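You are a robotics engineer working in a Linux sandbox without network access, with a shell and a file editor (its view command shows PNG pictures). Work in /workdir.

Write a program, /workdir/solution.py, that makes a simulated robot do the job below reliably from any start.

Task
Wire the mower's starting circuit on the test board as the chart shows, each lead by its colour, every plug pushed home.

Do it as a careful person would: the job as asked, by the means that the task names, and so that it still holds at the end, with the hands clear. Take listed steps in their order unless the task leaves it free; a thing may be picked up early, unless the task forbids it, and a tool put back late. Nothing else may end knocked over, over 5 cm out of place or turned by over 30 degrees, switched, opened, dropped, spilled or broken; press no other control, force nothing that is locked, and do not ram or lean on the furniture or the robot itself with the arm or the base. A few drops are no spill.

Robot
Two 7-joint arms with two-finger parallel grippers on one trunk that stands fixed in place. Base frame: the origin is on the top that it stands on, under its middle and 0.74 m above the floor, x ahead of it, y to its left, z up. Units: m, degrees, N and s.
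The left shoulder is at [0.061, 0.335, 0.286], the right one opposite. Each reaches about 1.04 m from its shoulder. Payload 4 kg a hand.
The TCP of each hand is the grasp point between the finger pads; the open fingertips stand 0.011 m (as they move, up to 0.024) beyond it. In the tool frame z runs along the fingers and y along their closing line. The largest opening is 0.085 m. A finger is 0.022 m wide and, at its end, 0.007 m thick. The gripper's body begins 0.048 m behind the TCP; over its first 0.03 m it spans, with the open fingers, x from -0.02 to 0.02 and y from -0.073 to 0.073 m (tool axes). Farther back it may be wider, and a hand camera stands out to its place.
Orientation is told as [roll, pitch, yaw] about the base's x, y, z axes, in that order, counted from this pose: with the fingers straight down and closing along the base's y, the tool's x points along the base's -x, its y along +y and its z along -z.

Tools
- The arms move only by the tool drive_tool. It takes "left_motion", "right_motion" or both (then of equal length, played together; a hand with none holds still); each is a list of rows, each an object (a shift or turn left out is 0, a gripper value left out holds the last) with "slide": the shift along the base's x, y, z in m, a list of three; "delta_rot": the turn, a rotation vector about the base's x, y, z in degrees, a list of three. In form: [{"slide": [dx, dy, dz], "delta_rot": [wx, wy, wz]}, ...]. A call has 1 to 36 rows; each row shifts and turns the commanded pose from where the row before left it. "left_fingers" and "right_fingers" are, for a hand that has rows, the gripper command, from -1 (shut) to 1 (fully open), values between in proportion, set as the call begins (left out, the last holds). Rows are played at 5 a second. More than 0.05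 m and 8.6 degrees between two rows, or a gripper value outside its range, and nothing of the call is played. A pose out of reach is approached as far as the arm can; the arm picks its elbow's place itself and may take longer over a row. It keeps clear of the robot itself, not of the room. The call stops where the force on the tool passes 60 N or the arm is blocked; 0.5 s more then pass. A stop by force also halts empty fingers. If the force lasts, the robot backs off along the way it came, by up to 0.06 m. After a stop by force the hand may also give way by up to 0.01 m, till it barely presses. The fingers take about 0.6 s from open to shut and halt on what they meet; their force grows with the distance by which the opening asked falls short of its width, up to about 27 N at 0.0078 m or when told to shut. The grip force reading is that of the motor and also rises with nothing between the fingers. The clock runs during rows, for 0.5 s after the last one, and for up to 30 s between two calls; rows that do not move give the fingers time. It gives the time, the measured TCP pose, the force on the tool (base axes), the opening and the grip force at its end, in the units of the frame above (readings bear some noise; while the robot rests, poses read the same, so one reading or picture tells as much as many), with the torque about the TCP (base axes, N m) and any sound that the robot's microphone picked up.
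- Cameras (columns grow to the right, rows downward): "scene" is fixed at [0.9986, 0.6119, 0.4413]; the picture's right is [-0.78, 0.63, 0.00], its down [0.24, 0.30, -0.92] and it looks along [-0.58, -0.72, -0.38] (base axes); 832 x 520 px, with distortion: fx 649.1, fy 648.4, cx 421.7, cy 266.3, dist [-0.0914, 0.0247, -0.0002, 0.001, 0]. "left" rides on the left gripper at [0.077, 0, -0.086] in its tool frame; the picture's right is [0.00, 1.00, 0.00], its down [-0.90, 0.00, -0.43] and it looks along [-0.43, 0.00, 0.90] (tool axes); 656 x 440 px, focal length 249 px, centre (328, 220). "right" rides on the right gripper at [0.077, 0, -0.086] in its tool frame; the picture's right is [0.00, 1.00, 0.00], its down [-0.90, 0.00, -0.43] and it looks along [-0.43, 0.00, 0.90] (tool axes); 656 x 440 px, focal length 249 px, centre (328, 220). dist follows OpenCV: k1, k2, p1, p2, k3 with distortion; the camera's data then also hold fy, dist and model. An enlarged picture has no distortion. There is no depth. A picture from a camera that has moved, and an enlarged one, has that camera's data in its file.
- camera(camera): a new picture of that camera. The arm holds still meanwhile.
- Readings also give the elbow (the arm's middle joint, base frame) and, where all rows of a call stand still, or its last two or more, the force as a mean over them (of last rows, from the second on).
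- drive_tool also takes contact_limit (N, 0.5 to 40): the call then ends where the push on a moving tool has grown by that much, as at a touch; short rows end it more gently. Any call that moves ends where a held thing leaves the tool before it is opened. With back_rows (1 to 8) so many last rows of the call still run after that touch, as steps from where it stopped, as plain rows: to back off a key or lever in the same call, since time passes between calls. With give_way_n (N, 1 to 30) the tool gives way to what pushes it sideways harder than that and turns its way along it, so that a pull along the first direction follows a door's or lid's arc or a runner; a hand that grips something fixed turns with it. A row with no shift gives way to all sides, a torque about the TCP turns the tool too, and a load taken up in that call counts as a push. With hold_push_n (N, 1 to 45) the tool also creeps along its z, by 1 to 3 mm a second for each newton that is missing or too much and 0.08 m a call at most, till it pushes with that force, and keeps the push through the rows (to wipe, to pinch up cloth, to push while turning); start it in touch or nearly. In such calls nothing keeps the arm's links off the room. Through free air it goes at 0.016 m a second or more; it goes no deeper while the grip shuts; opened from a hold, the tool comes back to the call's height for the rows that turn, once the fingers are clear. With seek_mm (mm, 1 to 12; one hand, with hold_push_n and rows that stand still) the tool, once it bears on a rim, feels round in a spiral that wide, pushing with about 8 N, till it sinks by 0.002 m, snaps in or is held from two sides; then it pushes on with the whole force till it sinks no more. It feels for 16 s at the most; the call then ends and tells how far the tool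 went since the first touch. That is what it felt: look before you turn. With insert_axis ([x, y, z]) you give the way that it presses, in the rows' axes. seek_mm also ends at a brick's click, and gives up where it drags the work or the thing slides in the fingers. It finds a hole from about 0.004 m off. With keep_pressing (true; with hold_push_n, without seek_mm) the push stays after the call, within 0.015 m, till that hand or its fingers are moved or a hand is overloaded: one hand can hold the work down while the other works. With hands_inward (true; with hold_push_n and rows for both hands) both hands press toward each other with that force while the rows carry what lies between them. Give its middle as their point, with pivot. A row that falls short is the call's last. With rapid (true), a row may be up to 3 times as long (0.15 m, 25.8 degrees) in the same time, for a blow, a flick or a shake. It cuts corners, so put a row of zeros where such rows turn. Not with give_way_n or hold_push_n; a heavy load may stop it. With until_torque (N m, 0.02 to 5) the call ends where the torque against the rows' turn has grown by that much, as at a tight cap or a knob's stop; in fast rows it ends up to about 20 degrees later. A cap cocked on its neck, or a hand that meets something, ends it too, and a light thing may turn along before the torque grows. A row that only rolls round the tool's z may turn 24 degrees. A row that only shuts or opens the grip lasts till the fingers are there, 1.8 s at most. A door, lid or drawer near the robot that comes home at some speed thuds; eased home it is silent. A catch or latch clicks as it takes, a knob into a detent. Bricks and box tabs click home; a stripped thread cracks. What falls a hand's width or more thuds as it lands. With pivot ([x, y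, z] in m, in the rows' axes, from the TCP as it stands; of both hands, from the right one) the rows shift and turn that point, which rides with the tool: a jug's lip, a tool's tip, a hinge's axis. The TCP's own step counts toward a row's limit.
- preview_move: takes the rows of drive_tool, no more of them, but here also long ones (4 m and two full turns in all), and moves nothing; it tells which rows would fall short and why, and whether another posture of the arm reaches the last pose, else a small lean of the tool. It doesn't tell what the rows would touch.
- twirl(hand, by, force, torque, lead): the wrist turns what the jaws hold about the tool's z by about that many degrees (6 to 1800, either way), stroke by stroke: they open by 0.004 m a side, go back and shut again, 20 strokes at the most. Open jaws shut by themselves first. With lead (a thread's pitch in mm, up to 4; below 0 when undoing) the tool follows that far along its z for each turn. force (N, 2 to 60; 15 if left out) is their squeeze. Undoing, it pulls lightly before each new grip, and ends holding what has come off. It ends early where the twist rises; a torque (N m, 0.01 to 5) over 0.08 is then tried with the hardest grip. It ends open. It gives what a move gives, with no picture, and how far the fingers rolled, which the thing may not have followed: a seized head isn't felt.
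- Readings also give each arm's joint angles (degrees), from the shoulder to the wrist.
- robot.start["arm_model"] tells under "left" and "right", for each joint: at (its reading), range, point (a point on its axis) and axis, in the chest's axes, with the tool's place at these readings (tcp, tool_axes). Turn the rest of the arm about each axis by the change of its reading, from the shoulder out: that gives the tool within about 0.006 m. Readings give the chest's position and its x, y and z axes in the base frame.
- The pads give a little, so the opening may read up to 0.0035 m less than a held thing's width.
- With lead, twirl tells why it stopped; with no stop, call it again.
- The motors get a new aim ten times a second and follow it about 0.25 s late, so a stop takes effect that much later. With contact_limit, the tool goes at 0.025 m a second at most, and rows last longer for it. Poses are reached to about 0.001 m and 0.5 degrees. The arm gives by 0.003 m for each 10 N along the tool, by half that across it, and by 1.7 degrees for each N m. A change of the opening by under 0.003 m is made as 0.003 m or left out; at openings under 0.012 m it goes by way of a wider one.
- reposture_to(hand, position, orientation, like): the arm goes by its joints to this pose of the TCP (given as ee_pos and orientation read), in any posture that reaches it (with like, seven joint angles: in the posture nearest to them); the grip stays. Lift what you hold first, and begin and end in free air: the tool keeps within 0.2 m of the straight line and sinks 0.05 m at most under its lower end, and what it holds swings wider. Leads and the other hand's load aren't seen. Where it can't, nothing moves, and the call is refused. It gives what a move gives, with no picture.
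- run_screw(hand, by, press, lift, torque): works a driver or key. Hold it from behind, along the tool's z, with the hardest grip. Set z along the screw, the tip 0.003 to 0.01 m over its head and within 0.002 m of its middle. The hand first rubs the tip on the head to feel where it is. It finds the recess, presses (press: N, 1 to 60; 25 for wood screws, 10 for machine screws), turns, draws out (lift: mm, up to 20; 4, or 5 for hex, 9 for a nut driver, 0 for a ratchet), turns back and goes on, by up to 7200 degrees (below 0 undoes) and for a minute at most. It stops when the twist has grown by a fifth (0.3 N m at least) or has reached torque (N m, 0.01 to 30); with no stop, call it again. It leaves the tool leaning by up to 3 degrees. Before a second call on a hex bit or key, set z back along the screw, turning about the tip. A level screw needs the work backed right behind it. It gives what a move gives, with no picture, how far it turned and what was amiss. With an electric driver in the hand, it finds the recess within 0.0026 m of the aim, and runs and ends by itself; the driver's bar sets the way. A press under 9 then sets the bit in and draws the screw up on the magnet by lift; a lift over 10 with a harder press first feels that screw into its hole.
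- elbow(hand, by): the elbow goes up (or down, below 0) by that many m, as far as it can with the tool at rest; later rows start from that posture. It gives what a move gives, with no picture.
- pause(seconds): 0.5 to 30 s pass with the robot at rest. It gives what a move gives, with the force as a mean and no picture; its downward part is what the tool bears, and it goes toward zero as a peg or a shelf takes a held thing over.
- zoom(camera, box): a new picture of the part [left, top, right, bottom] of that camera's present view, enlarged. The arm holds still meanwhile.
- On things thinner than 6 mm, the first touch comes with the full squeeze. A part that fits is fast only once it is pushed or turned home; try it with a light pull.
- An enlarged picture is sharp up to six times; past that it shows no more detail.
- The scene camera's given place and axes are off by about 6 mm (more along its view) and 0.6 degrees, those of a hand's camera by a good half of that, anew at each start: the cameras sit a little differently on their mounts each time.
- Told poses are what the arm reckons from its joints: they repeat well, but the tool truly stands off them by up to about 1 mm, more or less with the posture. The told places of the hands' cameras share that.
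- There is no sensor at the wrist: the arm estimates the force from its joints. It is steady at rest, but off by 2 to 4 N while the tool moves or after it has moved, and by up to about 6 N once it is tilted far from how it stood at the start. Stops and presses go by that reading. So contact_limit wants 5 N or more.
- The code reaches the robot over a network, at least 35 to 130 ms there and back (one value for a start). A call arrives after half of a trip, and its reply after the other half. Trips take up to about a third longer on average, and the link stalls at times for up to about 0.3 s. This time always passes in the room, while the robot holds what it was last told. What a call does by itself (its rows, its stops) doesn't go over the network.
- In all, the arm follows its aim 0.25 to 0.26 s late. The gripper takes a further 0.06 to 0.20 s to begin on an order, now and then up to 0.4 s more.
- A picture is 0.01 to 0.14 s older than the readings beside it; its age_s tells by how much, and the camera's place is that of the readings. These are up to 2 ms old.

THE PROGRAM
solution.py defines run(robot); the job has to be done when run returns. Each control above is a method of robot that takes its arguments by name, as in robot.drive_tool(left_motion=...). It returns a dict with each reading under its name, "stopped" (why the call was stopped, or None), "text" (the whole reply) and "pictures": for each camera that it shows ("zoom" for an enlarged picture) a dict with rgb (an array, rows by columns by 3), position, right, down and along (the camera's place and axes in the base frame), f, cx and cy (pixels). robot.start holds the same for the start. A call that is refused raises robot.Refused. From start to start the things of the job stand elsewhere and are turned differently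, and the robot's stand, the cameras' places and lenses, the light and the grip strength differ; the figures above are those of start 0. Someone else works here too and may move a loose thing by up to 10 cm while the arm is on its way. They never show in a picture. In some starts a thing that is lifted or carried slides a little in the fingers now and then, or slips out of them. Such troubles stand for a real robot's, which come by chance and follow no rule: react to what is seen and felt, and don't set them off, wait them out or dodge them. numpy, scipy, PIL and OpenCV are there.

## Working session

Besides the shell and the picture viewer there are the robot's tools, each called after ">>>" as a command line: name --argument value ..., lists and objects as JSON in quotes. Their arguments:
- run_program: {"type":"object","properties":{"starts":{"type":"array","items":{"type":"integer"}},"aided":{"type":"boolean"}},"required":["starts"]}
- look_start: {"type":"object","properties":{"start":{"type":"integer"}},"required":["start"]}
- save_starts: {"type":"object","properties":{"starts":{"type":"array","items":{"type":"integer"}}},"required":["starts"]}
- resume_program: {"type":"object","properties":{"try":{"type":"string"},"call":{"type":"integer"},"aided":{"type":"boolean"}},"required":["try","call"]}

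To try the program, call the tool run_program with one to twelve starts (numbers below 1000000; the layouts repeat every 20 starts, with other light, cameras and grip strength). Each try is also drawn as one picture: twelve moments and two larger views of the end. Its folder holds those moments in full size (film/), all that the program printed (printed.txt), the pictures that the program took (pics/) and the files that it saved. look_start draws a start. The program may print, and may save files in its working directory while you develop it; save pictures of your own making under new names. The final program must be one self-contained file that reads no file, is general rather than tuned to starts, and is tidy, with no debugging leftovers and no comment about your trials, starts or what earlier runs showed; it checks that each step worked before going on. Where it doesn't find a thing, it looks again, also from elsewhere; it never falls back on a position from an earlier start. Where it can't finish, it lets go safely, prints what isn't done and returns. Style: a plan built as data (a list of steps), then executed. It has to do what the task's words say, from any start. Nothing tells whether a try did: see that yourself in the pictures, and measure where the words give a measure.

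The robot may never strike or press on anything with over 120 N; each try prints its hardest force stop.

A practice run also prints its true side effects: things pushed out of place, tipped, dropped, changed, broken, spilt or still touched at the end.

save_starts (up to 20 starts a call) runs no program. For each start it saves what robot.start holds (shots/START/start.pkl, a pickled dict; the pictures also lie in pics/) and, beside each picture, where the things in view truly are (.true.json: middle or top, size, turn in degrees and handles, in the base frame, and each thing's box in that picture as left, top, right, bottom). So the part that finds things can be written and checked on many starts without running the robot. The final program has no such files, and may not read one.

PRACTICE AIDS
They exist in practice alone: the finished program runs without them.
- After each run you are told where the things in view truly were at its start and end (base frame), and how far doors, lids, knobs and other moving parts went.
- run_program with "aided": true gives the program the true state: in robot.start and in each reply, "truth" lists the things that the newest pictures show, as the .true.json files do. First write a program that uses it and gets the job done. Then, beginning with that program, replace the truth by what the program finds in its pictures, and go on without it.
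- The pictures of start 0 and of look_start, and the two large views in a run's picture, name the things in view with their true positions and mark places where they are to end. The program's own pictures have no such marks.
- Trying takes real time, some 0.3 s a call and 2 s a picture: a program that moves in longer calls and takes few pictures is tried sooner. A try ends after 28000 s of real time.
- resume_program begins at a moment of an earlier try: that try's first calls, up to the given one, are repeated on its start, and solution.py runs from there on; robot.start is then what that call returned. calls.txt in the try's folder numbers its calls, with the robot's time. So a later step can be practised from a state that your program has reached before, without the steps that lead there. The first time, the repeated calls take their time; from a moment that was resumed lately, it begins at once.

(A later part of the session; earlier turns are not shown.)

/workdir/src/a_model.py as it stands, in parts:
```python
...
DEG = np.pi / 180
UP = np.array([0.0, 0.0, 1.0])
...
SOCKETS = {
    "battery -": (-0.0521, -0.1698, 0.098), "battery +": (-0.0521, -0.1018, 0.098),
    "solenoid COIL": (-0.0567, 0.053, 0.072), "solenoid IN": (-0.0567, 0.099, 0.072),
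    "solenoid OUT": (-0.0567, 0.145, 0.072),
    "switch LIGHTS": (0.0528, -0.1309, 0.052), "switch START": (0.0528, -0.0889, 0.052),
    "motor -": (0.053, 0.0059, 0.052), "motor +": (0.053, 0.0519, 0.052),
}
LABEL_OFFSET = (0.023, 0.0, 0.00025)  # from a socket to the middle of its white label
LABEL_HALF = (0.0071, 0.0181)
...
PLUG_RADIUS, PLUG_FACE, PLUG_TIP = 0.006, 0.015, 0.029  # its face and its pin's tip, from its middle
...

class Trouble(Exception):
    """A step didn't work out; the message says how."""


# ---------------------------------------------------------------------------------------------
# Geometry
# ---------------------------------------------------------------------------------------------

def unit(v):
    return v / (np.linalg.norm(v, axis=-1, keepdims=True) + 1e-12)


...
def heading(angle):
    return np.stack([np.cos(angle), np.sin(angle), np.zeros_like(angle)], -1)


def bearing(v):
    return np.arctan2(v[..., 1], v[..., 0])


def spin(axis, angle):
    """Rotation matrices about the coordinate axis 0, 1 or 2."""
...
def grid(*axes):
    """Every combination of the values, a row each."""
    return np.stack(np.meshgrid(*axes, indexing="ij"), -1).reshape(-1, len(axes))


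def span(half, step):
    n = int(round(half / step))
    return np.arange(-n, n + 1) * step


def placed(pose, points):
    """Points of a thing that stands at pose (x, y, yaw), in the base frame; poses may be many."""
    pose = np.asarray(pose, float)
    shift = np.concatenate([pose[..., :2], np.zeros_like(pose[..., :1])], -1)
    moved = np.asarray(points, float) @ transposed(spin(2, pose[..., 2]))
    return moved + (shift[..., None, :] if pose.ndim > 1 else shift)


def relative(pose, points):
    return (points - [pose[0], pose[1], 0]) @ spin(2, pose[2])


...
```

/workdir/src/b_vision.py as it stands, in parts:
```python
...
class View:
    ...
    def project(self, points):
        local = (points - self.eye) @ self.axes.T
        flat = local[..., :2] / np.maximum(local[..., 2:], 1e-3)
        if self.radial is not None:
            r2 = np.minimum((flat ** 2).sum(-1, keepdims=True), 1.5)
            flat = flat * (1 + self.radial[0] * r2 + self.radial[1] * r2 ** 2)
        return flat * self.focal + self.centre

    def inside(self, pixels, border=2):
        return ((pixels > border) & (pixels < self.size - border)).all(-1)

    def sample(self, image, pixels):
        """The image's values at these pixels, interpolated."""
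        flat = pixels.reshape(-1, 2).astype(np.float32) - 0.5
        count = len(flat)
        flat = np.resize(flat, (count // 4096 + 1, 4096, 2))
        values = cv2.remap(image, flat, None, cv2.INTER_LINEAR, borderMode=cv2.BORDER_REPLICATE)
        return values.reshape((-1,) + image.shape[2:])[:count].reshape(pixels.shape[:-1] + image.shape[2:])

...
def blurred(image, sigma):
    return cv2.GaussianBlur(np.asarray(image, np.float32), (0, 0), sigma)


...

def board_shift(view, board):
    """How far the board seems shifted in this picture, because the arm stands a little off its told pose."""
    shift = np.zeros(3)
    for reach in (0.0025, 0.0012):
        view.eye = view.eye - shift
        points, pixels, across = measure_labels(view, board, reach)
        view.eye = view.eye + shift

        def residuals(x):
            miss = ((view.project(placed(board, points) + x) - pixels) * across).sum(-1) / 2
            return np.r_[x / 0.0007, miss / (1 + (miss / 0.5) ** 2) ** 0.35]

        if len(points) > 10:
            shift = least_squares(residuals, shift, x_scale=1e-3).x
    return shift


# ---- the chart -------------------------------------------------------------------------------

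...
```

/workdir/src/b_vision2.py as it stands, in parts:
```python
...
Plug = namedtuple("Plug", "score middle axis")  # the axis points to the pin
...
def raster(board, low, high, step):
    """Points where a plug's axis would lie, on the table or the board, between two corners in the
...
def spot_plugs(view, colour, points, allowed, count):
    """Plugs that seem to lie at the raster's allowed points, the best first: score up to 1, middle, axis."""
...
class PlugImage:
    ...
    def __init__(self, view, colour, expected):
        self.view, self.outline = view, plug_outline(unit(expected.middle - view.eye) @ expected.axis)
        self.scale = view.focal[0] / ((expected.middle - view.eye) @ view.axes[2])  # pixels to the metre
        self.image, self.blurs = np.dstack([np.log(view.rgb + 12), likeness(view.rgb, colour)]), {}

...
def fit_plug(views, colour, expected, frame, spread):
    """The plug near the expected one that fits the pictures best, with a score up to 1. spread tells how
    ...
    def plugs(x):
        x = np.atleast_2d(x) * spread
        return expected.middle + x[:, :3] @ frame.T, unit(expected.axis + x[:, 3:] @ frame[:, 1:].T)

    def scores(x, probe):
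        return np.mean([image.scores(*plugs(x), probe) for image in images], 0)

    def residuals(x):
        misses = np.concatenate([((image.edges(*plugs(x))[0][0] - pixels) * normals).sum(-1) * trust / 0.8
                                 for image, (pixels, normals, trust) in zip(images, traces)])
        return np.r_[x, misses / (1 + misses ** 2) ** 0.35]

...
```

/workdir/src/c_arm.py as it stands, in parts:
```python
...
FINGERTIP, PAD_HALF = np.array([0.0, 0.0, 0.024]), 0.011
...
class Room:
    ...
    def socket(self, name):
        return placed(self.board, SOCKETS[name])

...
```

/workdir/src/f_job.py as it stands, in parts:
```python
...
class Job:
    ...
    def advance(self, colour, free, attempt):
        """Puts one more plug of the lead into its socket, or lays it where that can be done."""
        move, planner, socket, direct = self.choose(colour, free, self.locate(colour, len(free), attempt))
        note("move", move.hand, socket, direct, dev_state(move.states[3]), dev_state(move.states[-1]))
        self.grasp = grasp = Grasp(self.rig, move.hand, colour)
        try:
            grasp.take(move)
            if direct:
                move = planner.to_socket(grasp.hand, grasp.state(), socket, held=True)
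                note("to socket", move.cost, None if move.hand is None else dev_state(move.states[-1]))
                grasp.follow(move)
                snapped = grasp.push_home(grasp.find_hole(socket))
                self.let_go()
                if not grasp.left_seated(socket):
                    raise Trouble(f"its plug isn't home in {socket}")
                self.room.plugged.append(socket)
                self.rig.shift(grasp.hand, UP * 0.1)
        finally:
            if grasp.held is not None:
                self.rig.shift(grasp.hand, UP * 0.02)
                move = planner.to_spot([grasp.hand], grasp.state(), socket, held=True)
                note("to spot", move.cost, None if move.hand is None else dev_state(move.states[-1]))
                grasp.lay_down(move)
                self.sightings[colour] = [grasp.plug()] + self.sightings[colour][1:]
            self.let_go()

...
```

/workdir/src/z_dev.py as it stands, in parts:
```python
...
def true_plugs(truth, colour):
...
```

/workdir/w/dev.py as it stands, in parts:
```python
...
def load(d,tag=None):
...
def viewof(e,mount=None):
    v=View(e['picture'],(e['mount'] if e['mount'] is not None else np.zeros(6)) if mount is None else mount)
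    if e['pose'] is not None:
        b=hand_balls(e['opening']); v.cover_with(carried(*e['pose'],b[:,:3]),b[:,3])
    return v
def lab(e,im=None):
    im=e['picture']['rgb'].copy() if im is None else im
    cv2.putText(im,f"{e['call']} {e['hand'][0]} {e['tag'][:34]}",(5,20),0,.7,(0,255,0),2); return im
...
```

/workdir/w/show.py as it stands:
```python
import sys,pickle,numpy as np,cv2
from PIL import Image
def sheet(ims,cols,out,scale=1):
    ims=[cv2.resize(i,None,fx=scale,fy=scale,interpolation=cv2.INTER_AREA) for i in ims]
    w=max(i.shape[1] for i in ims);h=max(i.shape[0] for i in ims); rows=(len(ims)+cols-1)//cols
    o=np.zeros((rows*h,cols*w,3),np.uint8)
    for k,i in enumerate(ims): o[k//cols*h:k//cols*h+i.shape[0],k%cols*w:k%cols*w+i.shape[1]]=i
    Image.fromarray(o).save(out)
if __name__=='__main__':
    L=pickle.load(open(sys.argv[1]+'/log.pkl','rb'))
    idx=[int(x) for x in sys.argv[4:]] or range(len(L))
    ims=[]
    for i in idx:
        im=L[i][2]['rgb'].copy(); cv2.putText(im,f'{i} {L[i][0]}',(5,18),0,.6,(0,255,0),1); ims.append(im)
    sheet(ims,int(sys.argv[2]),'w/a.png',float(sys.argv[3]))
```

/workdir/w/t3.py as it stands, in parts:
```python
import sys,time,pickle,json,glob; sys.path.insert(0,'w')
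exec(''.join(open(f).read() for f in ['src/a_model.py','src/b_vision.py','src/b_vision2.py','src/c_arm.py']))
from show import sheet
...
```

```bash
cd /workdir && cat > w/t11.py <<'E'
from dev import *
import re
for s in (0,1,10,14):
    d=f'/workdir/runs/015_start{s}'
    R={}
    for l in open(d+'/moves.txt'):
        m=re.match(r'(\d+) t\S+ \S+ (\S+) (\[.*?\]) (\[.*?\]) F(\[.*?\]) op (\S+)',l)
        if m: R[int(m[1])]=(np.array(eval(m[3])),Rotation.from_euler('xyz',eval(m[4]),degrees=True).as_matrix()*[-1,1,-1],float(m[6]),l)
    N=open(d+'/notes.txt').read()
    for e in load(d,'left_seated'):
        k=e['call']; moves=[m for m in re.finditer(r'\[(\d+) t\d+\] move (\w+) (.*?) True',N) if int(m[1])<k]; socket=moves[-1][3]
        colour=[m for m in re.finditer(r'\[(\d+) t\d+\] == wire the (\w+)',N) if int(m[1])<k][-1][2]
        hole=placed(e['board'],SOCKETS[socket]); T=min(true_plugs(e['truth'],colour),key=lambda t:np.linalg.norm(t[0]-hole))
        p,r,op,l=R[k-3]
        corner=p+r@(FINGERTIP-[PAD_HALF*np.sign(r[2,0]),0,0])
        v=viewof(e); home=Plug(0,hole+UP*PLUG_FACE,-UP)
        a=fit_plug([v],colour,home,np.eye(3)[:,[2,0,1]],(0.003,0.0005,0.0005,0.02,0.02))
        fr=np.c_[UP,r[:,1],np.cross(UP,r[:,1])]
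        b=fit_plug([v],colour,home,fr,(0.004,0.001,0.00001,0.01,0.0001))
        try: sh=board_shift(v,e['board'])
        except Exception as x: sh=np.zeros(3)
        c=fit_plug([v],colour,home._replace(middle=home.middle+sh),fr,(0.004,0.001,0.00001,0.01,0.0001))
        print(s,k,colour[:3],socket[:9],'true',round((T[0][2]-hole[2]-.011)*1000),'| corner',round((corner-hole)[2]*1000,1) if op<.009 else '-', op,'tilt',round(np.degrees(np.arccos(-r[2,2]))),'| vis',[round((x.middle-home.middle)[2]*1000,1) for x in (a,b)],round((c.middle-home.middle-sh)[2]*1000,1),round(c.score,2))
E
python3 w/t11.py
```

```text
0 95 yel solenoid  true 0 | corner - 0.0119 tilt 58 | vis [-3.5, -6.0] -6.0 0.6
0 159 yel switch ST true 0 | corner 28.7 0.0073 tilt 52 | vis [0.1, 0.3] 0.3 0.69
0 195 red battery + true 2 | corner - 0.0116 tilt 49 | vis [1.4, 1.8] 1.6 0.63
0 234 red solenoid  true 0 | corner 27.9 0.0073 tilt 50 | vis [-0.4, -0.1] 0.0 0.65
0 275 blu solenoid  true 0 | corner 28.1 0.0043 tilt 63 | vis [1.7, 0.9] 0.9 0.8
0 310 blu motor + true 6 | corner 33.5 0.0 tilt 79 | vis [6.5, 5.7] 5.7 0.64
0 341 bla battery - true 0 | corner - 0.0116 tilt 76 | vis [-2.2, -1.7] -1.7 0.59
0 380 bla motor - true -30 | corner 9.5 0.0 tilt 62 | vis [-3.6, -3.4] -3.4 0.27
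1 98 yel solenoid  true 0 | corner 27.7 0.0072 tilt 51 | vis [0.3, 0.3] -0.1 0.61
1 189 yel switch ST true -5 | corner 11.4 0.0 tilt 60 | vis [3.3, -1.7] -1.7 0.28
1 225 red battery + true 0 | corner - 0.012 tilt 54 | vis [3.7, 0.2] 0.2 0.58
1 331 red solenoid  true 0 | corner 28.6 0.0052 tilt 81 | vis [1.4, 2.1] 2.1 0.65
1 446 bla battery - true 0 | corner 27.6 0.0076 tilt 79 | vis [-0.8, -1.7] -1.7 0.64
1 485 bla motor - true 1 | corner - 0.0116 tilt 50 | vis [-0.7, -0.7] -0.6 0.34
10 111 yel solenoid  true 5 | corner 34.0 0.0028 tilt 78 | vis [7.6, 7.9] 7.9 0.67
10 175 yel switch ST true 0 | corner 27.8 0.0028 tilt 80 | vis [0.9, 0.9] 0.9 0.64
10 208 red battery + true 0 | corner - 0.012 tilt 62 | vis [1.6, 0.3] 0.3 0.66
10 343 blu motor + true 4 | corner 32.3 0.0071 tilt 70 | vis [5.1, 5.1] 5.1 0.67
14 99 yel solenoid  true 0 | corner 29.3 0.0053 tilt 79 | vis [0.2, 1.2] 1.2 0.57
14 156 red battery + true 0 | corner 28.6 0.0072 tilt 79 | vis [1.5, 1.3] 1.3 0.68
14 193 red solenoid  true 0 | corner 32.8 0.0042 tilt 61 | vis [2.4, 1.9] 1.9 0.56
14 237 blu solenoid  true 0 | corner - 0.0122 tilt 61 | vis [1.7, 0.3] 0.3 0.81
14 341 bla battery - true 0 | corner 29.7 0.0072 tilt 71 | vis [-0.7, -0.8] -0.8 0.49
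14 377 bla motor - true 0 | corner 28.0 0.0049 tilt 70 | vis [-2.0, -1.7] -1.7 0.49
```

View /workdir/runs/015_start10/film.png

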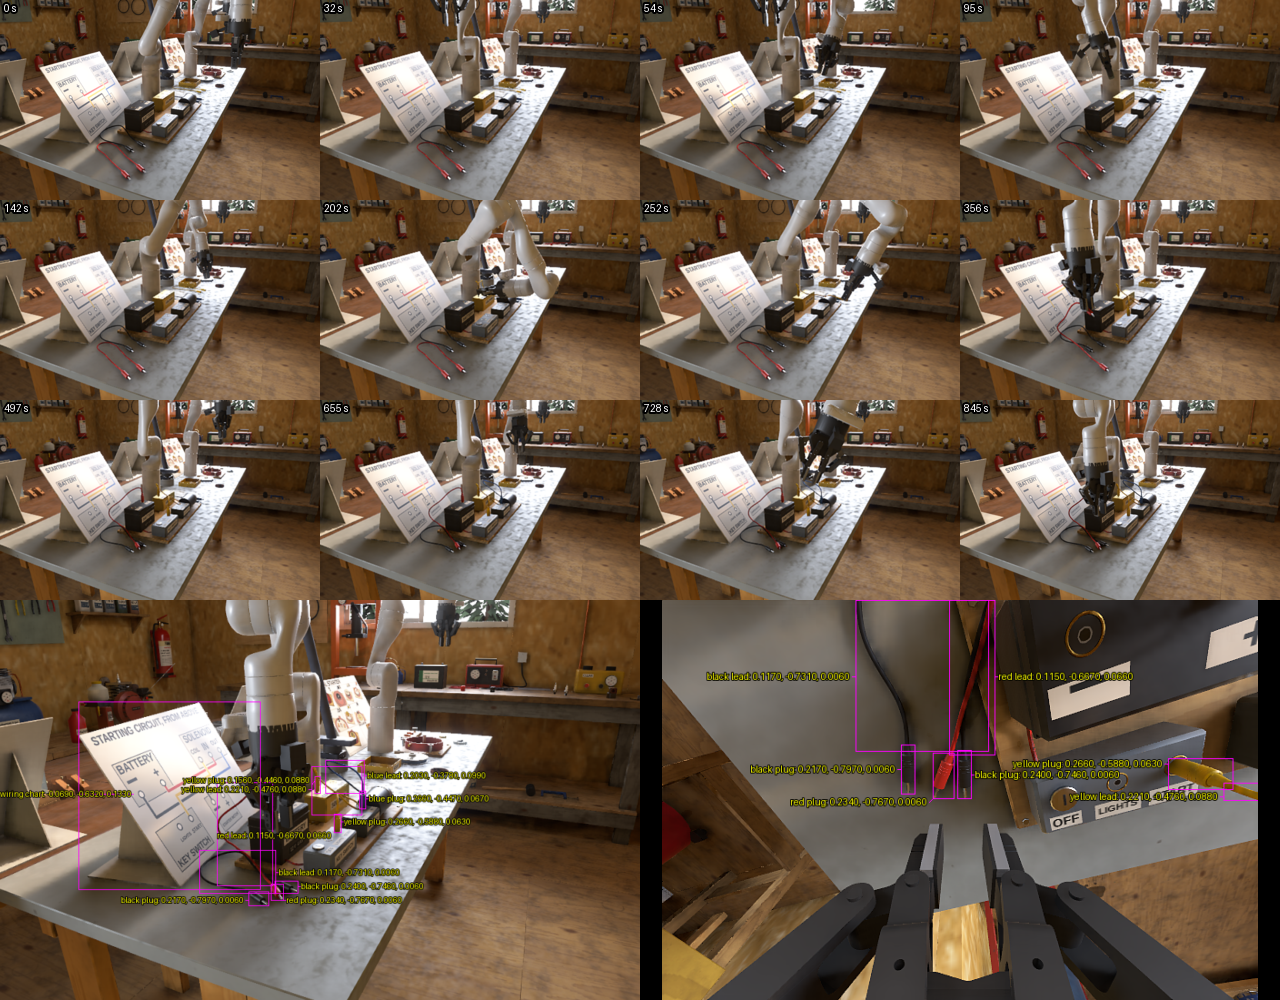

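```bash
cd /workdir && python3 - <<'E'
import sys; sys.path.insert(0,'w')
from dev import *
ims=[]
for s,calls in ((10,(114,142,211,278,352)),(14,(60,108,198,240))):
    L=[e for e in load(f'runs/015_start{s}') if 'search' in e['tag'] and e['picture']['f']<260]
    for c in calls:
        e=min(L,key=lambda e:abs(e['call']-c)); im=e['picture']['rgb'][10:290,120:540]; ims.append(lab(e,cv2.resize(im,None,fx=1.55,fy=1.55,interpolation=cv2.INTER_CUBIC)))
sheet(ims,3,'w/a.png',0.8)
E
```

```text
(no output)
```

View /workdir/w/a.png

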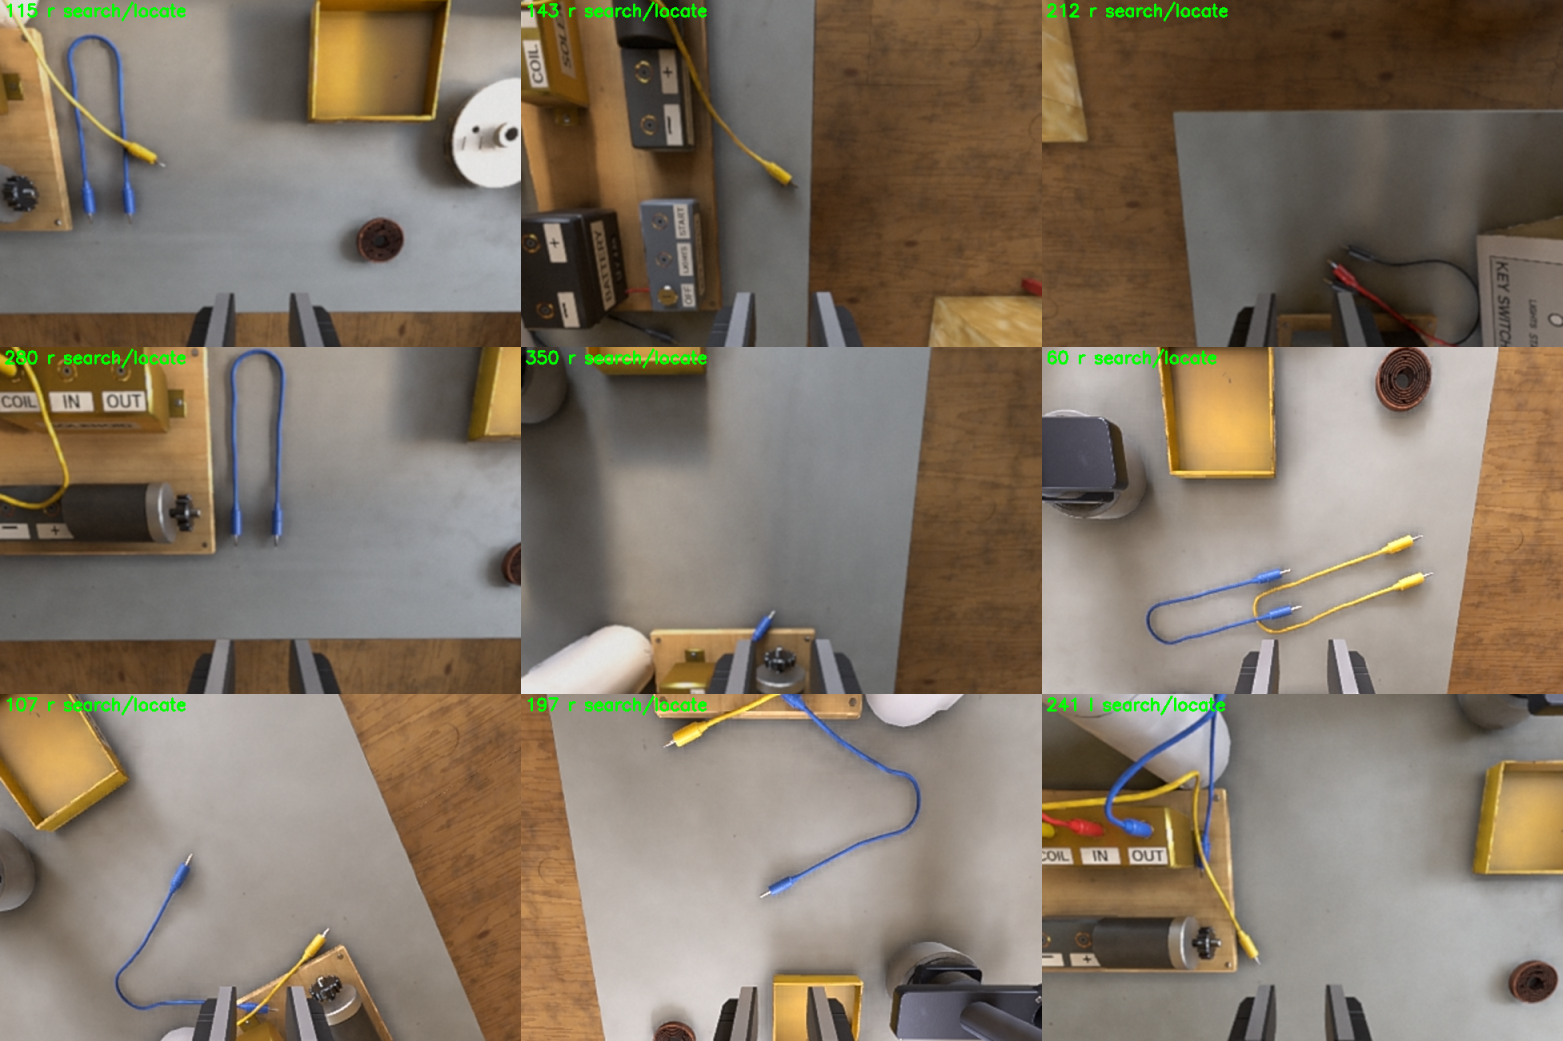

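```bash
cd /workdir && python3 - <<'E'
import sys; sys.path.insert(0,'w')
from dev import *
L={e['call']:e for e in load('runs/015_start1')}
ims=[lab(L[c]) for c in (162,164,169) if c in L]
L={e['call']:e for e in load('runs/015_start10','take')}
ims+=[lab(L[c]) for c in sorted(L) if 216<c<222 or 395<c<399][:3]
sheet(ims,3,'w/a.png',0.72)
E
```

```text
(no output)
```

View /workdir/w/a.png

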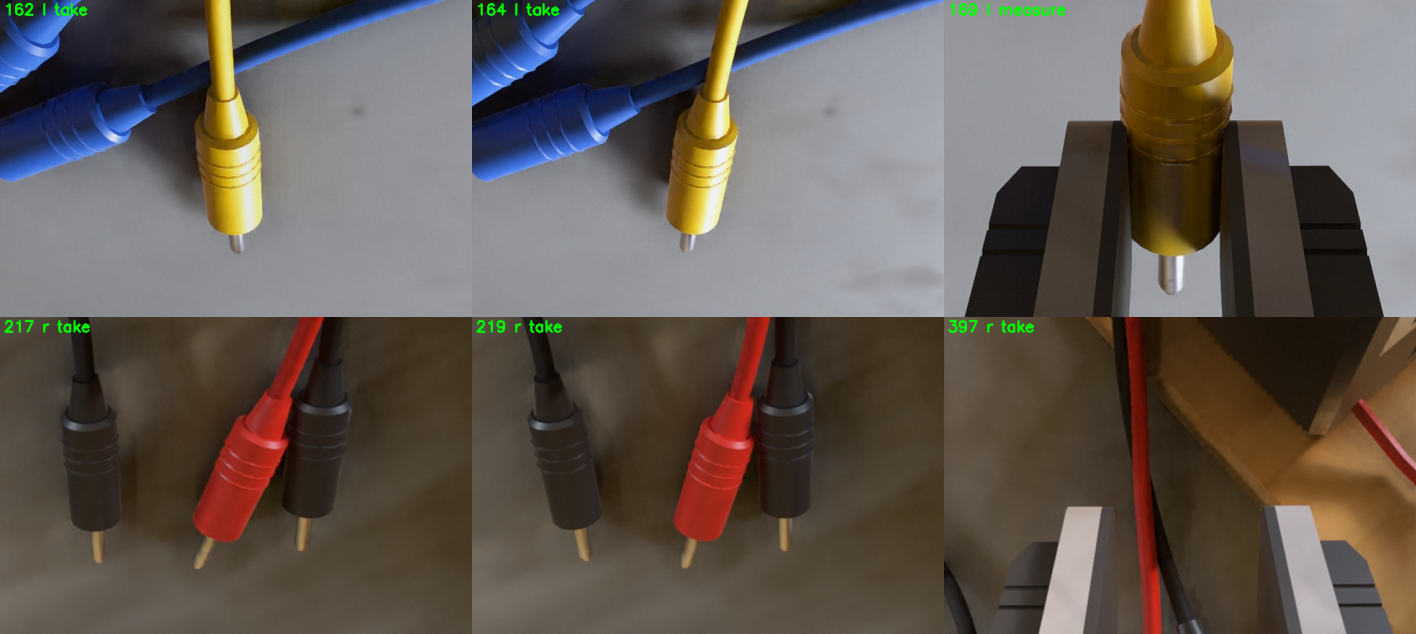

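```bash
cd /workdir && cat > w/t12.py <<'E'
from dev import *
import re
def find_ring(view, hole, R=0.0080, w=0.0013, hgt=0.0004, reach=0.004):
    image=blurred(np.log(view.rgb+20),0.8)
    out=heading(np.arange(72)*5*DEG)
    for step in (0.0004,0.0001):
        centres=hole+grid(span(reach,step),span(reach,step),[0])
        ring=centres[:,None]+R*out+UP*hgt
        px=view.project(ring)
        t=unit(view.project(ring[:1]+1e-3*np.cross(UP,out))-px[:1]); n=t[...,::-1]*[1,-1]
        scale=view.focal[0]/((hole-view.eye)@view.axes[2])
        a,b,c=(view.sample(image,px+k*w*scale*n) for k in (-1,0,1))
        ridge=np.minimum(np.linalg.norm(b-a,axis=-1),np.linalg.norm(b-c,axis=-1))-0.5*np.linalg.norm(a-c,axis=-1)
        sc=np.clip(ridge/0.5,0,1).mean(1)
        hole,reach=centres[sc.argmax()],step
    return hole,sc.max()
ims=[]
for s in (0,1,10,14):
    d=f'/workdir/runs/015_start{s}'
    N=open(d+'/notes.txt').read()
    for e in load(d,'find_hole'):
        if 'measure' in e['tag']: continue
        k=e['call']; socket=[m for m in re.finditer(r'\[(\d+) t\d+\] move (\w+) (.*?) True',N) if int(m[1])<k][-1][3]
        hole=placed(e['board'],SOCKETS[socket]); v=viewof(e); sh=board_shift(v,e['board']); r=e['pose'][1]
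        h,sc=find_ring(v,hole)
        fr=np.c_[r[:,1],np.cross(r[:,1],UP)]
        n=len(re.findall('peck',N[N.index(f'[{k} t'):].split('push')[0]))
        print(s,k,socket[:10],'fwd ' if r[2,0]<0 else 'back','shift',np.round(sh@fr*1000,1),'ring',np.round((h-hole)@fr*1000,1),round(sc,2),'pecks',n)
        im=e['picture']['rgb'].copy()
        for p in v.project(h+0.008*heading(np.arange(12)*30*DEG)+UP*.0004): cv2.circle(im,(int((p[0]-.5)*16),int((p[1]-.5)*16)),14,(0,255,0),-1,cv2.LINE_AA,4)
        c=v.project(h).astype(int); im=cv2.copyMakeBorder(im,100,100,100,100,0)[c[1]+45:c[1]+155,c[0]+35:c[0]+165]
        ims.append(lab(e,cv2.resize(im,None,fx=2,fy=2,interpolation=cv2.INTER_CUBIC)))
sheet(ims,6,'/workdir/w/a.png',1)
E
python3 w/t12.py
```

```text
0 89 solenoid C back shift [0.1 0.2] ring [0.1 0.2] 0.29 pecks 1
0 125 switch STA fwd  shift [-0.7 -0.1] ring [-0.9 -1.6] 0.65 pecks 9
0 189 battery + fwd  shift [0.1 0.3] ring [-0.3 -0.4] 0.7 pecks 1
0 224 solenoid I fwd  shift [-0.9  0.4] ring [-1.  -2.5] 0.54 pecks 1
0 265 solenoid O back shift [0. 0.] ring [0.1 0.2] 0.3 pecks 1
0 300 motor + back shift [0.1 0.1] ring [0.2 0. ] 0.54 pecks 1
0 335 battery - back shift [0.5 0.4] ring [-0.7  0.1] 0.5 pecks 1
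0 367 motor - back shift [0.1 0.2] ring [ 0.8 -0.1] 0.44 pecks 2
1 88 solenoid C fwd  shift [-0.1  0.7] ring [-0.3 -0.6] 0.67 pecks 1
1 179 switch STA back shift [-0.7  0.5] ring [-1.4  0.3] 0.4 pecks 1
1 219 battery + back shift [-0.1 -0.2] ring [-0.2 -1.2] 0.43 pecks 1
1 315 solenoid I back shift [-0.4 -0.3] ring [ 0.2 -1.2] 0.4 pecks 3
1 436 battery - back shift [-0.2 -0.6] ring [-0.3 -0.7] 0.52 pecks 1
1 476 motor - fwd  shift [ 0.4 -0.4] ring [-0.1 -1.2] 0.68 pecks 2
10 80 solenoid C back shift [0. 0.] ring [ 0.1 -1.2] 0.5 pecks 8
10 165 switch STA back shift [0. 0.] ring [-0.2  0.1] 0.46 pecks 1
10 202 battery + back shift [0. 0.] ring [ 0.8 -1.1] 0.48 pecks 1
10 333 motor + back shift [0. 0.] ring [ 0.1 -1.4] 0.45 pecks 1
14 89 solenoid C back shift [0.5 0. ] ring [-1.6 -0.6] 0.56 pecks 1
14 146 battery + back shift [0. 0.] ring [-0.6 -0.5] 0.59 pecks 1
14 183 solenoid I back shift [0. 0.] ring [-0.  -1.3] 0.32 pecks 1
14 231 solenoid O back shift [ 0.5 -0.4] ring [ 1.1 -0.3] 0.27 pecks 1
14 325 battery - back shift [0. 0.] ring [-0.7 -1.6] 0.55 pecks 3
14 367 motor - back shift [0. 0.] ring [-0.5 -0.7] 0.48 pecks 1
```

View /workdir/w/a.png

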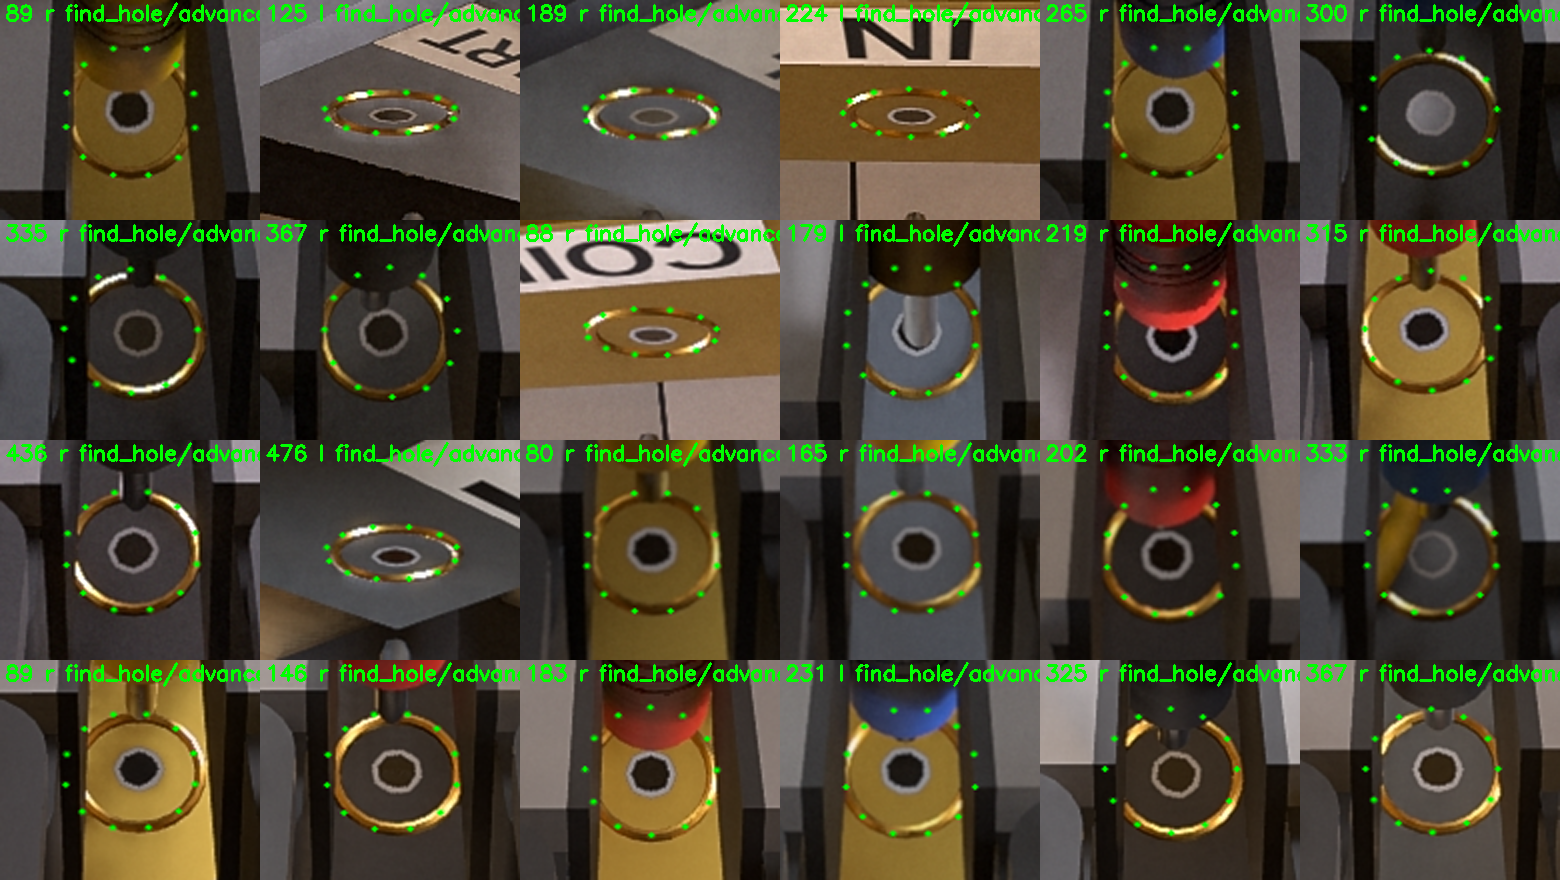

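```bash
cd /workdir && cat > w/t12.py <<'E'
from dev import *
import re
def find_ring(view, hole, R=0.0073, hgt=0.0008, rb=0.0031, wr=1, wb=1):
    image, outward = blurred(np.log(view.rgb+20),0.8), heading(np.arange(48)*7.5*DEG)
    along=unit(view.project(hole+0.003*outward+1e-3*np.cross(UP,outward))-view.project(hole+0.003*outward))
    across=along[:,::-1]*[1,-1]*view.focal[0]/((hole-view.eye)@view.axes[2])
    across*=np.sign((across*(view.project(hole+0.003*outward)-view.project(hole))).sum())
    for reach,step in ((0.004,0.0003),(0.0003,0.0001)):
        centres=hole+grid(span(reach,step),span(reach,step),[0])
        px=view.project(centres[:,None]+R*outward+UP*hgt)
        a,b,c=(view.sample(image,px+k*0.001*across) for k in (-1,0,1))
        ridge=np.minimum(np.linalg.norm(b-a,axis=-1),np.linalg.norm(b-c,axis=-1))-0.5*np.linalg.norm(a-c,axis=-1)
        px=view.project(centres[:,None]+rb*outward+UP*0.0002)
        a,c=(view.sample(image,px+k*0.0003*across)[...,2] for k in (-1,1))
        sc=(wr*np.tanh(np.maximum(ridge,0)/0.6)+wb*np.tanh((a-c)/0.3)).mean(1)/2
        hole=centres[sc.argmax()]
    return hole,sc.max()
ims=[];C=[]
for s in (0,1,10,14):
    d=f'/workdir/runs/015_start{s}'
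    N=open(d+'/notes.txt').read()
    for e in load(d,'find_hole'):
        if 'measure' in e['tag']: continue
        k=e['call']; socket=[m for m in re.finditer(r'\[(\d+) t\d+\] move (\w+) (.*?) True',N) if int(m[1])<k][-1][3]
        C.append((s,e,viewof(e),socket,placed(e['board'],SOCKETS[socket]),len(re.findall('peck',N[N.index(f'[{k} t'):].split('push')[0]))))
print('R',[(R,round(np.mean([find_ring(c[2],c[4],R=R,wb=0)[1] for c in C]),3)) for R in (.0070,.0072,.0074,.0076)])
print('rb',[(R,round(np.mean([find_ring(c[2],c[4],rb=R,wr=0)[1] for c in C]),3)) for R in (.0027,.0029,.0031,.0033)])
print('h',[(R,round(np.mean([find_ring(c[2],c[4],hgt=R)[1] for c in C]),3)) for R in (0,.0003,.0006,.0009,.0012)])
for s,e,v,socket,hole,n in C:
        sh=board_shift(v,e['board']); r=e['pose'][1]
        h,sc=find_ring(v,hole)
        fr=np.c_[r[:,1],np.cross(r[:,1],UP)]
        print(s,e['call'],socket[:10],'fwd ' if r[2,0]<0 else 'back','shift',np.round(sh@fr*1000,1),'ring',np.round((h-hole)@fr*1000,1),round(sc,2),'pecks',n)
E
python3 w/t12.py
```

```text
R [(0.007, 0.216), (0.0072, 0.255), (0.0074, 0.259), (0.0076, 0.236)]
rb [(0.0027, 0.277), (0.0029, 0.405), (0.0031, 0.416), (0.0033, 0.373)]
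h [(0, 0.634), (0.0003, 0.616), (0.0006, 0.584), (0.0009, 0.573), (0.0012, 0.57)]
0 89 solenoid C back shift [0.1 0.2] ring [0.  0.4] 0.49 pecks 1
0 125 switch STA fwd  shift [-0.7 -0.1] ring [-0.4 -3.6] 0.55 pecks 9
0 189 battery + fwd  shift [0.1 0.3] ring [-0.1 -2.3] 0.39 pecks 1
0 224 solenoid I fwd  shift [-0.9  0.4] ring [-0.8 -1.2] 0.49 pecks 1
0 265 solenoid O back shift [0. 0.] ring [0.1 0.6] 0.54 pecks 1
0 300 motor + back shift [0.1 0.1] ring [0.4 0.5] 0.71 pecks 1
0 335 battery - back shift [0.5 0.4] ring [0.2 0.5] 0.7 pecks 1
0 367 motor - back shift [0.1 0.2] ring [-0.1  0.3] 0.63 pecks 2
1 88 solenoid C fwd  shift [-0.1  0.7] ring [-0.   0.7] 0.45 pecks 1
1 179 switch STA back shift [-0.7  0.5] ring [-0.7  0.8] 0.31 pecks 1
1 219 battery + back shift [-0.1 -0.2] ring [-0.  -0.1] 0.6 pecks 1
1 315 solenoid I back shift [-0.4 -0.3] ring [-0.5 -1. ] 0.55 pecks 3
1 436 battery - back shift [-0.2 -0.6] ring [ 0.1 -0.5] 0.72 pecks 1
1 476 motor - fwd  shift [ 0.4 -0.4] ring [0.5 0.1] 0.42 pecks 2
10 80 solenoid C back shift [0. 0.] ring [ 0.3 -1.4] 0.57 pecks 8
10 165 switch STA back shift [0. 0.] ring [0.4 0. ] 0.46 pecks 1
10 202 battery + back shift [0. 0.] ring [ 0.3 -0.5] 0.76 pecks 1
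10 333 motor + back shift [0. 0.] ring [ 0.3 -0.8] 0.55 pecks 1
14 89 solenoid C back shift [0.5 0. ] ring [-0.6 -0.5] 0.52 pecks 1
14 146 battery + back shift [0. 0.] ring [ 0.1 -0.2] 0.87 pecks 1
14 183 solenoid I back shift [0. 0.] ring [-0.  -0.5] 0.55 pecks 1
14 231 solenoid O back shift [ 0.5 -0.4] ring [ 0.6 -0.4] 0.57 pecks 1
14 325 battery - back shift [0. 0.] ring [ 0.1 -0.9] 0.8 pecks 3
14 367 motor - back shift [0. 0.] ring [ 0.2 -0.6] 0.65 pecks 1
```

```bash
cd /workdir && cat > w/t13.py <<'E'
exec(open('/workdir/w/t12.py').read().split("print('R'")[0])
for s,e,v,socket,hole,n in C:
    d=f'/workdir/runs/015_start{s}'; R={}
    for l in open(d+'/moves.txt'):
        m=re.match(r'(\d+) t\S+ \S+ (\S+) (\[.*?\]) (\[.*?\]) F(\[.*?\]) op (\S+)',l)
        if m: R[int(m[1])]=(np.array(eval(m[3])),Rotation.from_euler('xyz',eval(m[4]),degrees=True).as_matrix()*[-1,1,-1])
    h,sc=find_ring(v,hole,hgt=0,rb=.003); k=e['call']
    lat=lambda c:round(float((h-R[c][0])@R[c][1][:,1]*1000),1)
    print(s,k,socket[:10],'fwd ' if e['pose'][1][2,0]<0 else 'back',round(sc,2),'hover',lat(k-1),[(lat(k+1+3*i),lat(k+2+3*i)) for i in range(n)])
E
python3 w/t13.py
```

```text
0 89 solenoid C back 0.55 hover 0.9 [(0.1, 0.2)]
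0 125 switch STA fwd  0.38 hover 2.2 [(3.4, 3.5), (3.3, 3.7), (3.2, 3.3), (3.1, 3.5), (3.7, 3.4), (3.4, 3.2), (2.8, 3.1), (1.8, 2.1), (4.3, 4.3)]
0 189 battery + fwd  0.43 hover 0.6 [(0.5, 0.4)]
0 224 solenoid I fwd  0.7 hover -0.9 [(-0.2, -0.5)]
0 265 solenoid O back 0.6 hover 1.1 [(1.2, 0.7)]
0 300 motor + back 0.72 hover 0.9 [(0.2, 0.5)]
0 335 battery - back 0.65 hover 0.7 [(0.6, 0.8)]
0 367 motor - back 0.66 hover 1.3 [(0.1, 0.1), (0.4, -0.4)]
1 88 solenoid C fwd  0.69 hover 0.9 [(0.7, 0.1)]
1 179 switch STA back 0.39 hover -1.7 [(-0.6, -0.3)]
1 219 battery + back 0.6 hover 0.7 [(0.7, 0.7)]
1 315 solenoid I back 0.69 hover 0.1 [(0.6, 0.8), (0.4, 0.9), (-0.0, -0.1)]
1 436 battery - back 0.74 hover -0.2 [(0.6, 0.1)]
1 476 motor - fwd  0.59 hover 1.6 [(0.8, 0.3), (1.2, 0.7)]
10 80 solenoid C back 0.7 hover 1.0 [(1.7, 1.6), (1.3, 1.1), (1.4, 1.2), (1.5, 1.5), (0.7, 0.7), (1.3, 1.6), (1.0, 0.9), (-0.2, 0.3)]
10 165 switch STA back 0.58 hover 1.5 [(1.6, 0.7)]
10 202 battery + back 0.75 hover 2.2 [(1.9, 1.3)]
10 333 motor + back 0.53 hover 0.3 [(0.4, 0.8)]
14 89 solenoid C back 0.71 hover -1.2 [(-1.0, -0.9)]
14 146 battery + back 0.88 hover 0.7 [(-0.0, 0.0)]
14 183 solenoid I back 0.6 hover -0.7 [(-1.3, -0.6)]
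14 231 solenoid O back 0.58 hover 0.0 [(0.3, 0.3)]
14 325 battery - back 0.79 hover -0.3 [(0.6, 1.5), (-0.1, 0.7), (-0.2, 0.0)]
14 367 motor - back 0.7 hover 0.4 [(0.6, 0.2)]
```

```bash
cd /workdir && cp -r src w/src_ctx3 && python3 - <<'E'
import re
p='src/b_vision.py'; s=open(p).read()
a=s.index('def board_shift'); b=s.index('# ---- the chart')
s=s[:a]+'''def find_socket(view, hole):
    """Where the picture shows a socket, with its ring and its bushing, near this hole; and a score up to 1."""
    image, outward = blurred(np.log(view.rgb + 20), 0.8), heading(np.arange(48) * 7.5 * DEG)
    rim = view.project(hole + BUSHING_RADIUS * outward)
    across = unit(np.roll(rim, 1, 0) - np.roll(rim, -1, 0))[:, ::-1] * [1, -1]
    across *= np.sign((across * (rim - rim.mean(0))).sum()) * view.scale(hole)
    sight, seen = unit(hole - view.eye), hole
    for reach, step in ((0.0036, 0.0003), (0.0003, 0.0001)):
        centres = seen + grid(span(reach, step), span(reach, step)) @ np.linalg.svd(sight[None])[2][1:]
        pixels = view.project(centres[:, None] + RING_RADIUS * outward)
        inner, ring, outer = (view.sample(image, pixels + side * 0.001 * across) for side in (-1, 0, 1))
        steps = np.linalg.norm([ring - inner, ring - outer, inner - outer], axis=-1)
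        ridge = np.maximum(np.minimum(steps[0], steps[1]) - 0.5 * steps[2], 0)
        pixels = view.project(centres[:, None] + BUSHING_RADIUS * outward)
        inner, outer = (view.sample(image[..., 2], pixels + side * 0.0003 * across) for side in (-1, 1))
        scores = (np.tanh(ridge / 0.6) + np.tanh((inner - outer) / 0.3)).mean(1) / 2
        seen = centres[scores.argmax()]
    return seen, scores.max()


'''+s[b:]
s=s.replace('''    def inside(self, pixels, border=2):''','''    def scale(self, point):
        """Pixels to the metre at this point."""
        return self.focal[0] / ((point - self.eye) @ self.axes[2])

    def inside(self, pixels, border=2):''')
open(p,'w').write(s)

p='src/a_model.py'; s=open(p).read()
s=s.replace('LABEL_OFFSET =','RING_RADIUS, BUSHING_RADIUS = 0.0073, 0.003  # round each socket\'s hole\nLABEL_OFFSET =')
s=s.replace('''class Trouble(Exception):
    """A step didn't work out; the message says how."""
''','''class Trouble(Exception):
    """A step didn't work out; the message says how."""


class Stuck(Trouble):
    """A plug can't be found, or can't be handled where it is."""
''')
open(p,'w').write(s)

p='src/b_vision2.py'; s=open(p).read()
s=s.replace("        self.scale = view.focal[0] / ((expected.middle - view.eye) @ view.axes[2])  # pixels to the metre\n","        self.scale = view.scale(expected.middle)\n")
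s=s.replace('''    def scores(x, probe):
        return np.mean([image.scores(*plugs(x), probe) for image in images], 0)
''','''    def sunk(x):
        """How many millimetres the plugs would reach into the table."""
        middles, axes = plugs(x)
        return 1000 * np.maximum(PLUG_RADIUS - 0.001 + 0.013 * np.abs(axes[:, 2]) - middles[:, 2], 0)

    def scores(x, probe):
        return np.mean([image.scores(*plugs(x), probe) for image in images], 0) - 0.005 * sunk(x) ** 2
''').replace("return np.r_[x, misses / (1 + misses ** 2) ** 0.35]","return np.r_[x, sunk(x), misses / (1 + misses ** 2) ** 0.35]")
open(p,'w').write(s)
E
cat > w/t14.py <<'E'
from dev import *
import re
rng=np.random.default_rng(0); out=[]
for s in (0,1,10,14):
    d=f'/workdir/runs/015_start{s}'; N=open(d+'/notes.txt').read(); L=[e for e in load(d,'take') if e['tag'].startswith('take')]
    for a,b in zip(L[::2],L[1::2]):
        k=b['call']; colour=[m for m in re.finditer(r'\[(\d+) t\d+\] == wire the (\w+)',N) if int(m[1])<k][-1][2]
        st=eval([m for m in re.finditer(r'\[(\d+) t\d+\] move \w+ .*? (True|False) (\[.*?\])',N) if int(m[1])<k][-1][3])
        exp=Plug(0,np.array(st[:3]),heading(np.array(st[3]*DEG))); V=[viewof(a),viewof(b)]
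        near=relative(a['board'],exp.middle)[:2]; points=raster(a['board'],near-.015,near+.015,.001)
        seeds=[p for p in spot_plugs(V[1],colour,points,True,2) if p.axis@exp.axis>.85]+[exp]
        t=time.time()
        P=[fit_plug(V,colour,p,spin(2,bearing(p.axis)),(0.004,0.0015,0.003,0.1,0.12)) for p in seeds]
        T=true_plugs(b['truth'],colour); row=[]
        for p in P:
            c=p.middle+.004*p.axis
            if T:
                tc,u,tt=min(T,key=lambda t:np.linalg.norm(t[0]-c)); row.append(f"{p.score:.2f} e{np.linalg.norm(c-tc)*1000:.1f} p{-np.degrees(np.arcsin(p.axis[2]))-(90-tt.get('tilt',90)):.0f}")
            else: row.append(f"{p.score:.2f} none")
        print(s,k,colour[:3],' | '.join(row))
E
python3 w/t14.py
```

```text
0 74 yel 0.68 e1.0 p-1 | 0.68 e1.1 p-2
0 110 yel 0.70 e0.8 p-0 | 0.70 e0.9 p-0 | 0.70 e0.8 p-0
0 174 red 0.70 e2.1 p-0 | 0.70 e2.1 p-0
0 209 red 0.69 e1.6 p-1 | 0.69 e1.6 p-1
0 250 blu 0.68 e0.7 p-1 | 0.68 e0.7 p-1
0 285 blu 0.63 e1.3 p-1 | 0.62 e1.3 p-1 | 0.63 e1.3 p-1
0 320 bla 0.55 e0.7 p-1 | 0.55 e0.8 p-2
0 352 bla 0.50 e0.8 p2 | 0.50 e0.8 p2
1 73 yel 0.62 e1.1 p-1 | 0.62 e1.0 p-1
1 112 yel 0.61 e0.3 p1 | 0.62 e0.5 p1
1 130 yel 0.61 e1.5 p-2 | 0.61 e1.5 p-2
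1 148 yel 0.61 e0.7 p-1 | 0.61 e0.7 p-1
1 164 yel 0.61 e3.5 p-1 | 0.61 e3.3 p-1
1 204 red 0.70 e1.4 p-0 | 0.71 e1.4 p0
1 240 red 0.68 e2.6 p3 | 0.68 e2.6 p3
1 272 red 0.69 e0.4 p1 | 0.69 e0.4 p1
1 300 red 0.69 e1.7 p-0 | 0.70 e1.6 p-0 | 0.70 e1.7 p-0
1 342 blu 0.71 e1.2 p-1 | 0.68 e0.8 p-0 | 0.68 e0.8 p-0
1 364 blu 0.70 e1.5 p-1 | 0.69 e0.4 p-1 | 0.69 e0.4 p-1
1 380 blu 0.71 e0.9 p-1 | 0.69 e0.6 p-1 | 0.69 e0.7 p-0
1 404 blu 0.67 e0.9 p-0 | 0.71 e1.5 p0 | 0.71 e1.5 p0
1 421 bla 0.58 e1.1 p1 | 0.58 e1.0 p1 | 0.58 e1.1 p1
1 461 bla 0.48 e2.4 p-0 | 0.30 e10.3 p0 | 0.48 e2.4 p-0
10 65 yel 0.70 e1.6 p-1 | 0.70 e1.6 p-1
10 122 yel 0.65 e1.8 p-2 | 0.65 e1.8 p-2
10 150 yel 0.75 e1.9 p1 | 0.75 e1.8 p1
10 187 red 0.71 e1.1 p-1 | 0.70 e1.1 p-1 | 0.71 e1.1 p-1
10 219 red 0.69 e2.0 p-1 | 0.70 e2.0 p-1
10 237 red 0.69 e1.2 p-1 | 0.70 e1.2 p-1
10 254 red 0.67 e0.5 p1 | 0.41 e14.0 p-2 | 0.67 e0.5 p1
10 270 red 0.65 e1.8 p3 | 0.65 e1.8 p3
10 288 blu 0.64 e2.1 p1 | 0.64 e1.9 p1 | 0.64 e2.0 p1
10 318 blu 0.64 e1.1 p0 | 0.64 e1.1 p0 | 0.64 e1.1 p0
10 397 bla 0.31 e62.5 p4 | 0.30 e62.8 p3
10 429 bla 0.41 e1.6 p-0 | 0.39 e10.3 p9 | 0.42 e1.2 p1
10 459 bla 0.35 e25.6 p2 | 0.31 e45.5 p-4
10 476 bla 0.35 e13.9 p1 | 0.33 e2.6 p-2
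14 74 yel 0.69 e1.3 p0 | 0.69 e1.3 p0
14 131 red 0.68 e1.1 p-0 | 0.68 e1.1 p-0
14 168 red 0.67 e0.9 p-1 | 0.67 e0.9 p-1
14 216 blu 0.69 e0.8 p-0 | 0.68 e0.8 p-0 | 0.68 e0.8 p-0
14 310 bla 0.49 e1.4 p0 | 0.49 e1.3 p1
14 352 bla 0.50 e1.0 p1 | 0.49 e0.8 p1 | 0.50 e0.9 p1
```

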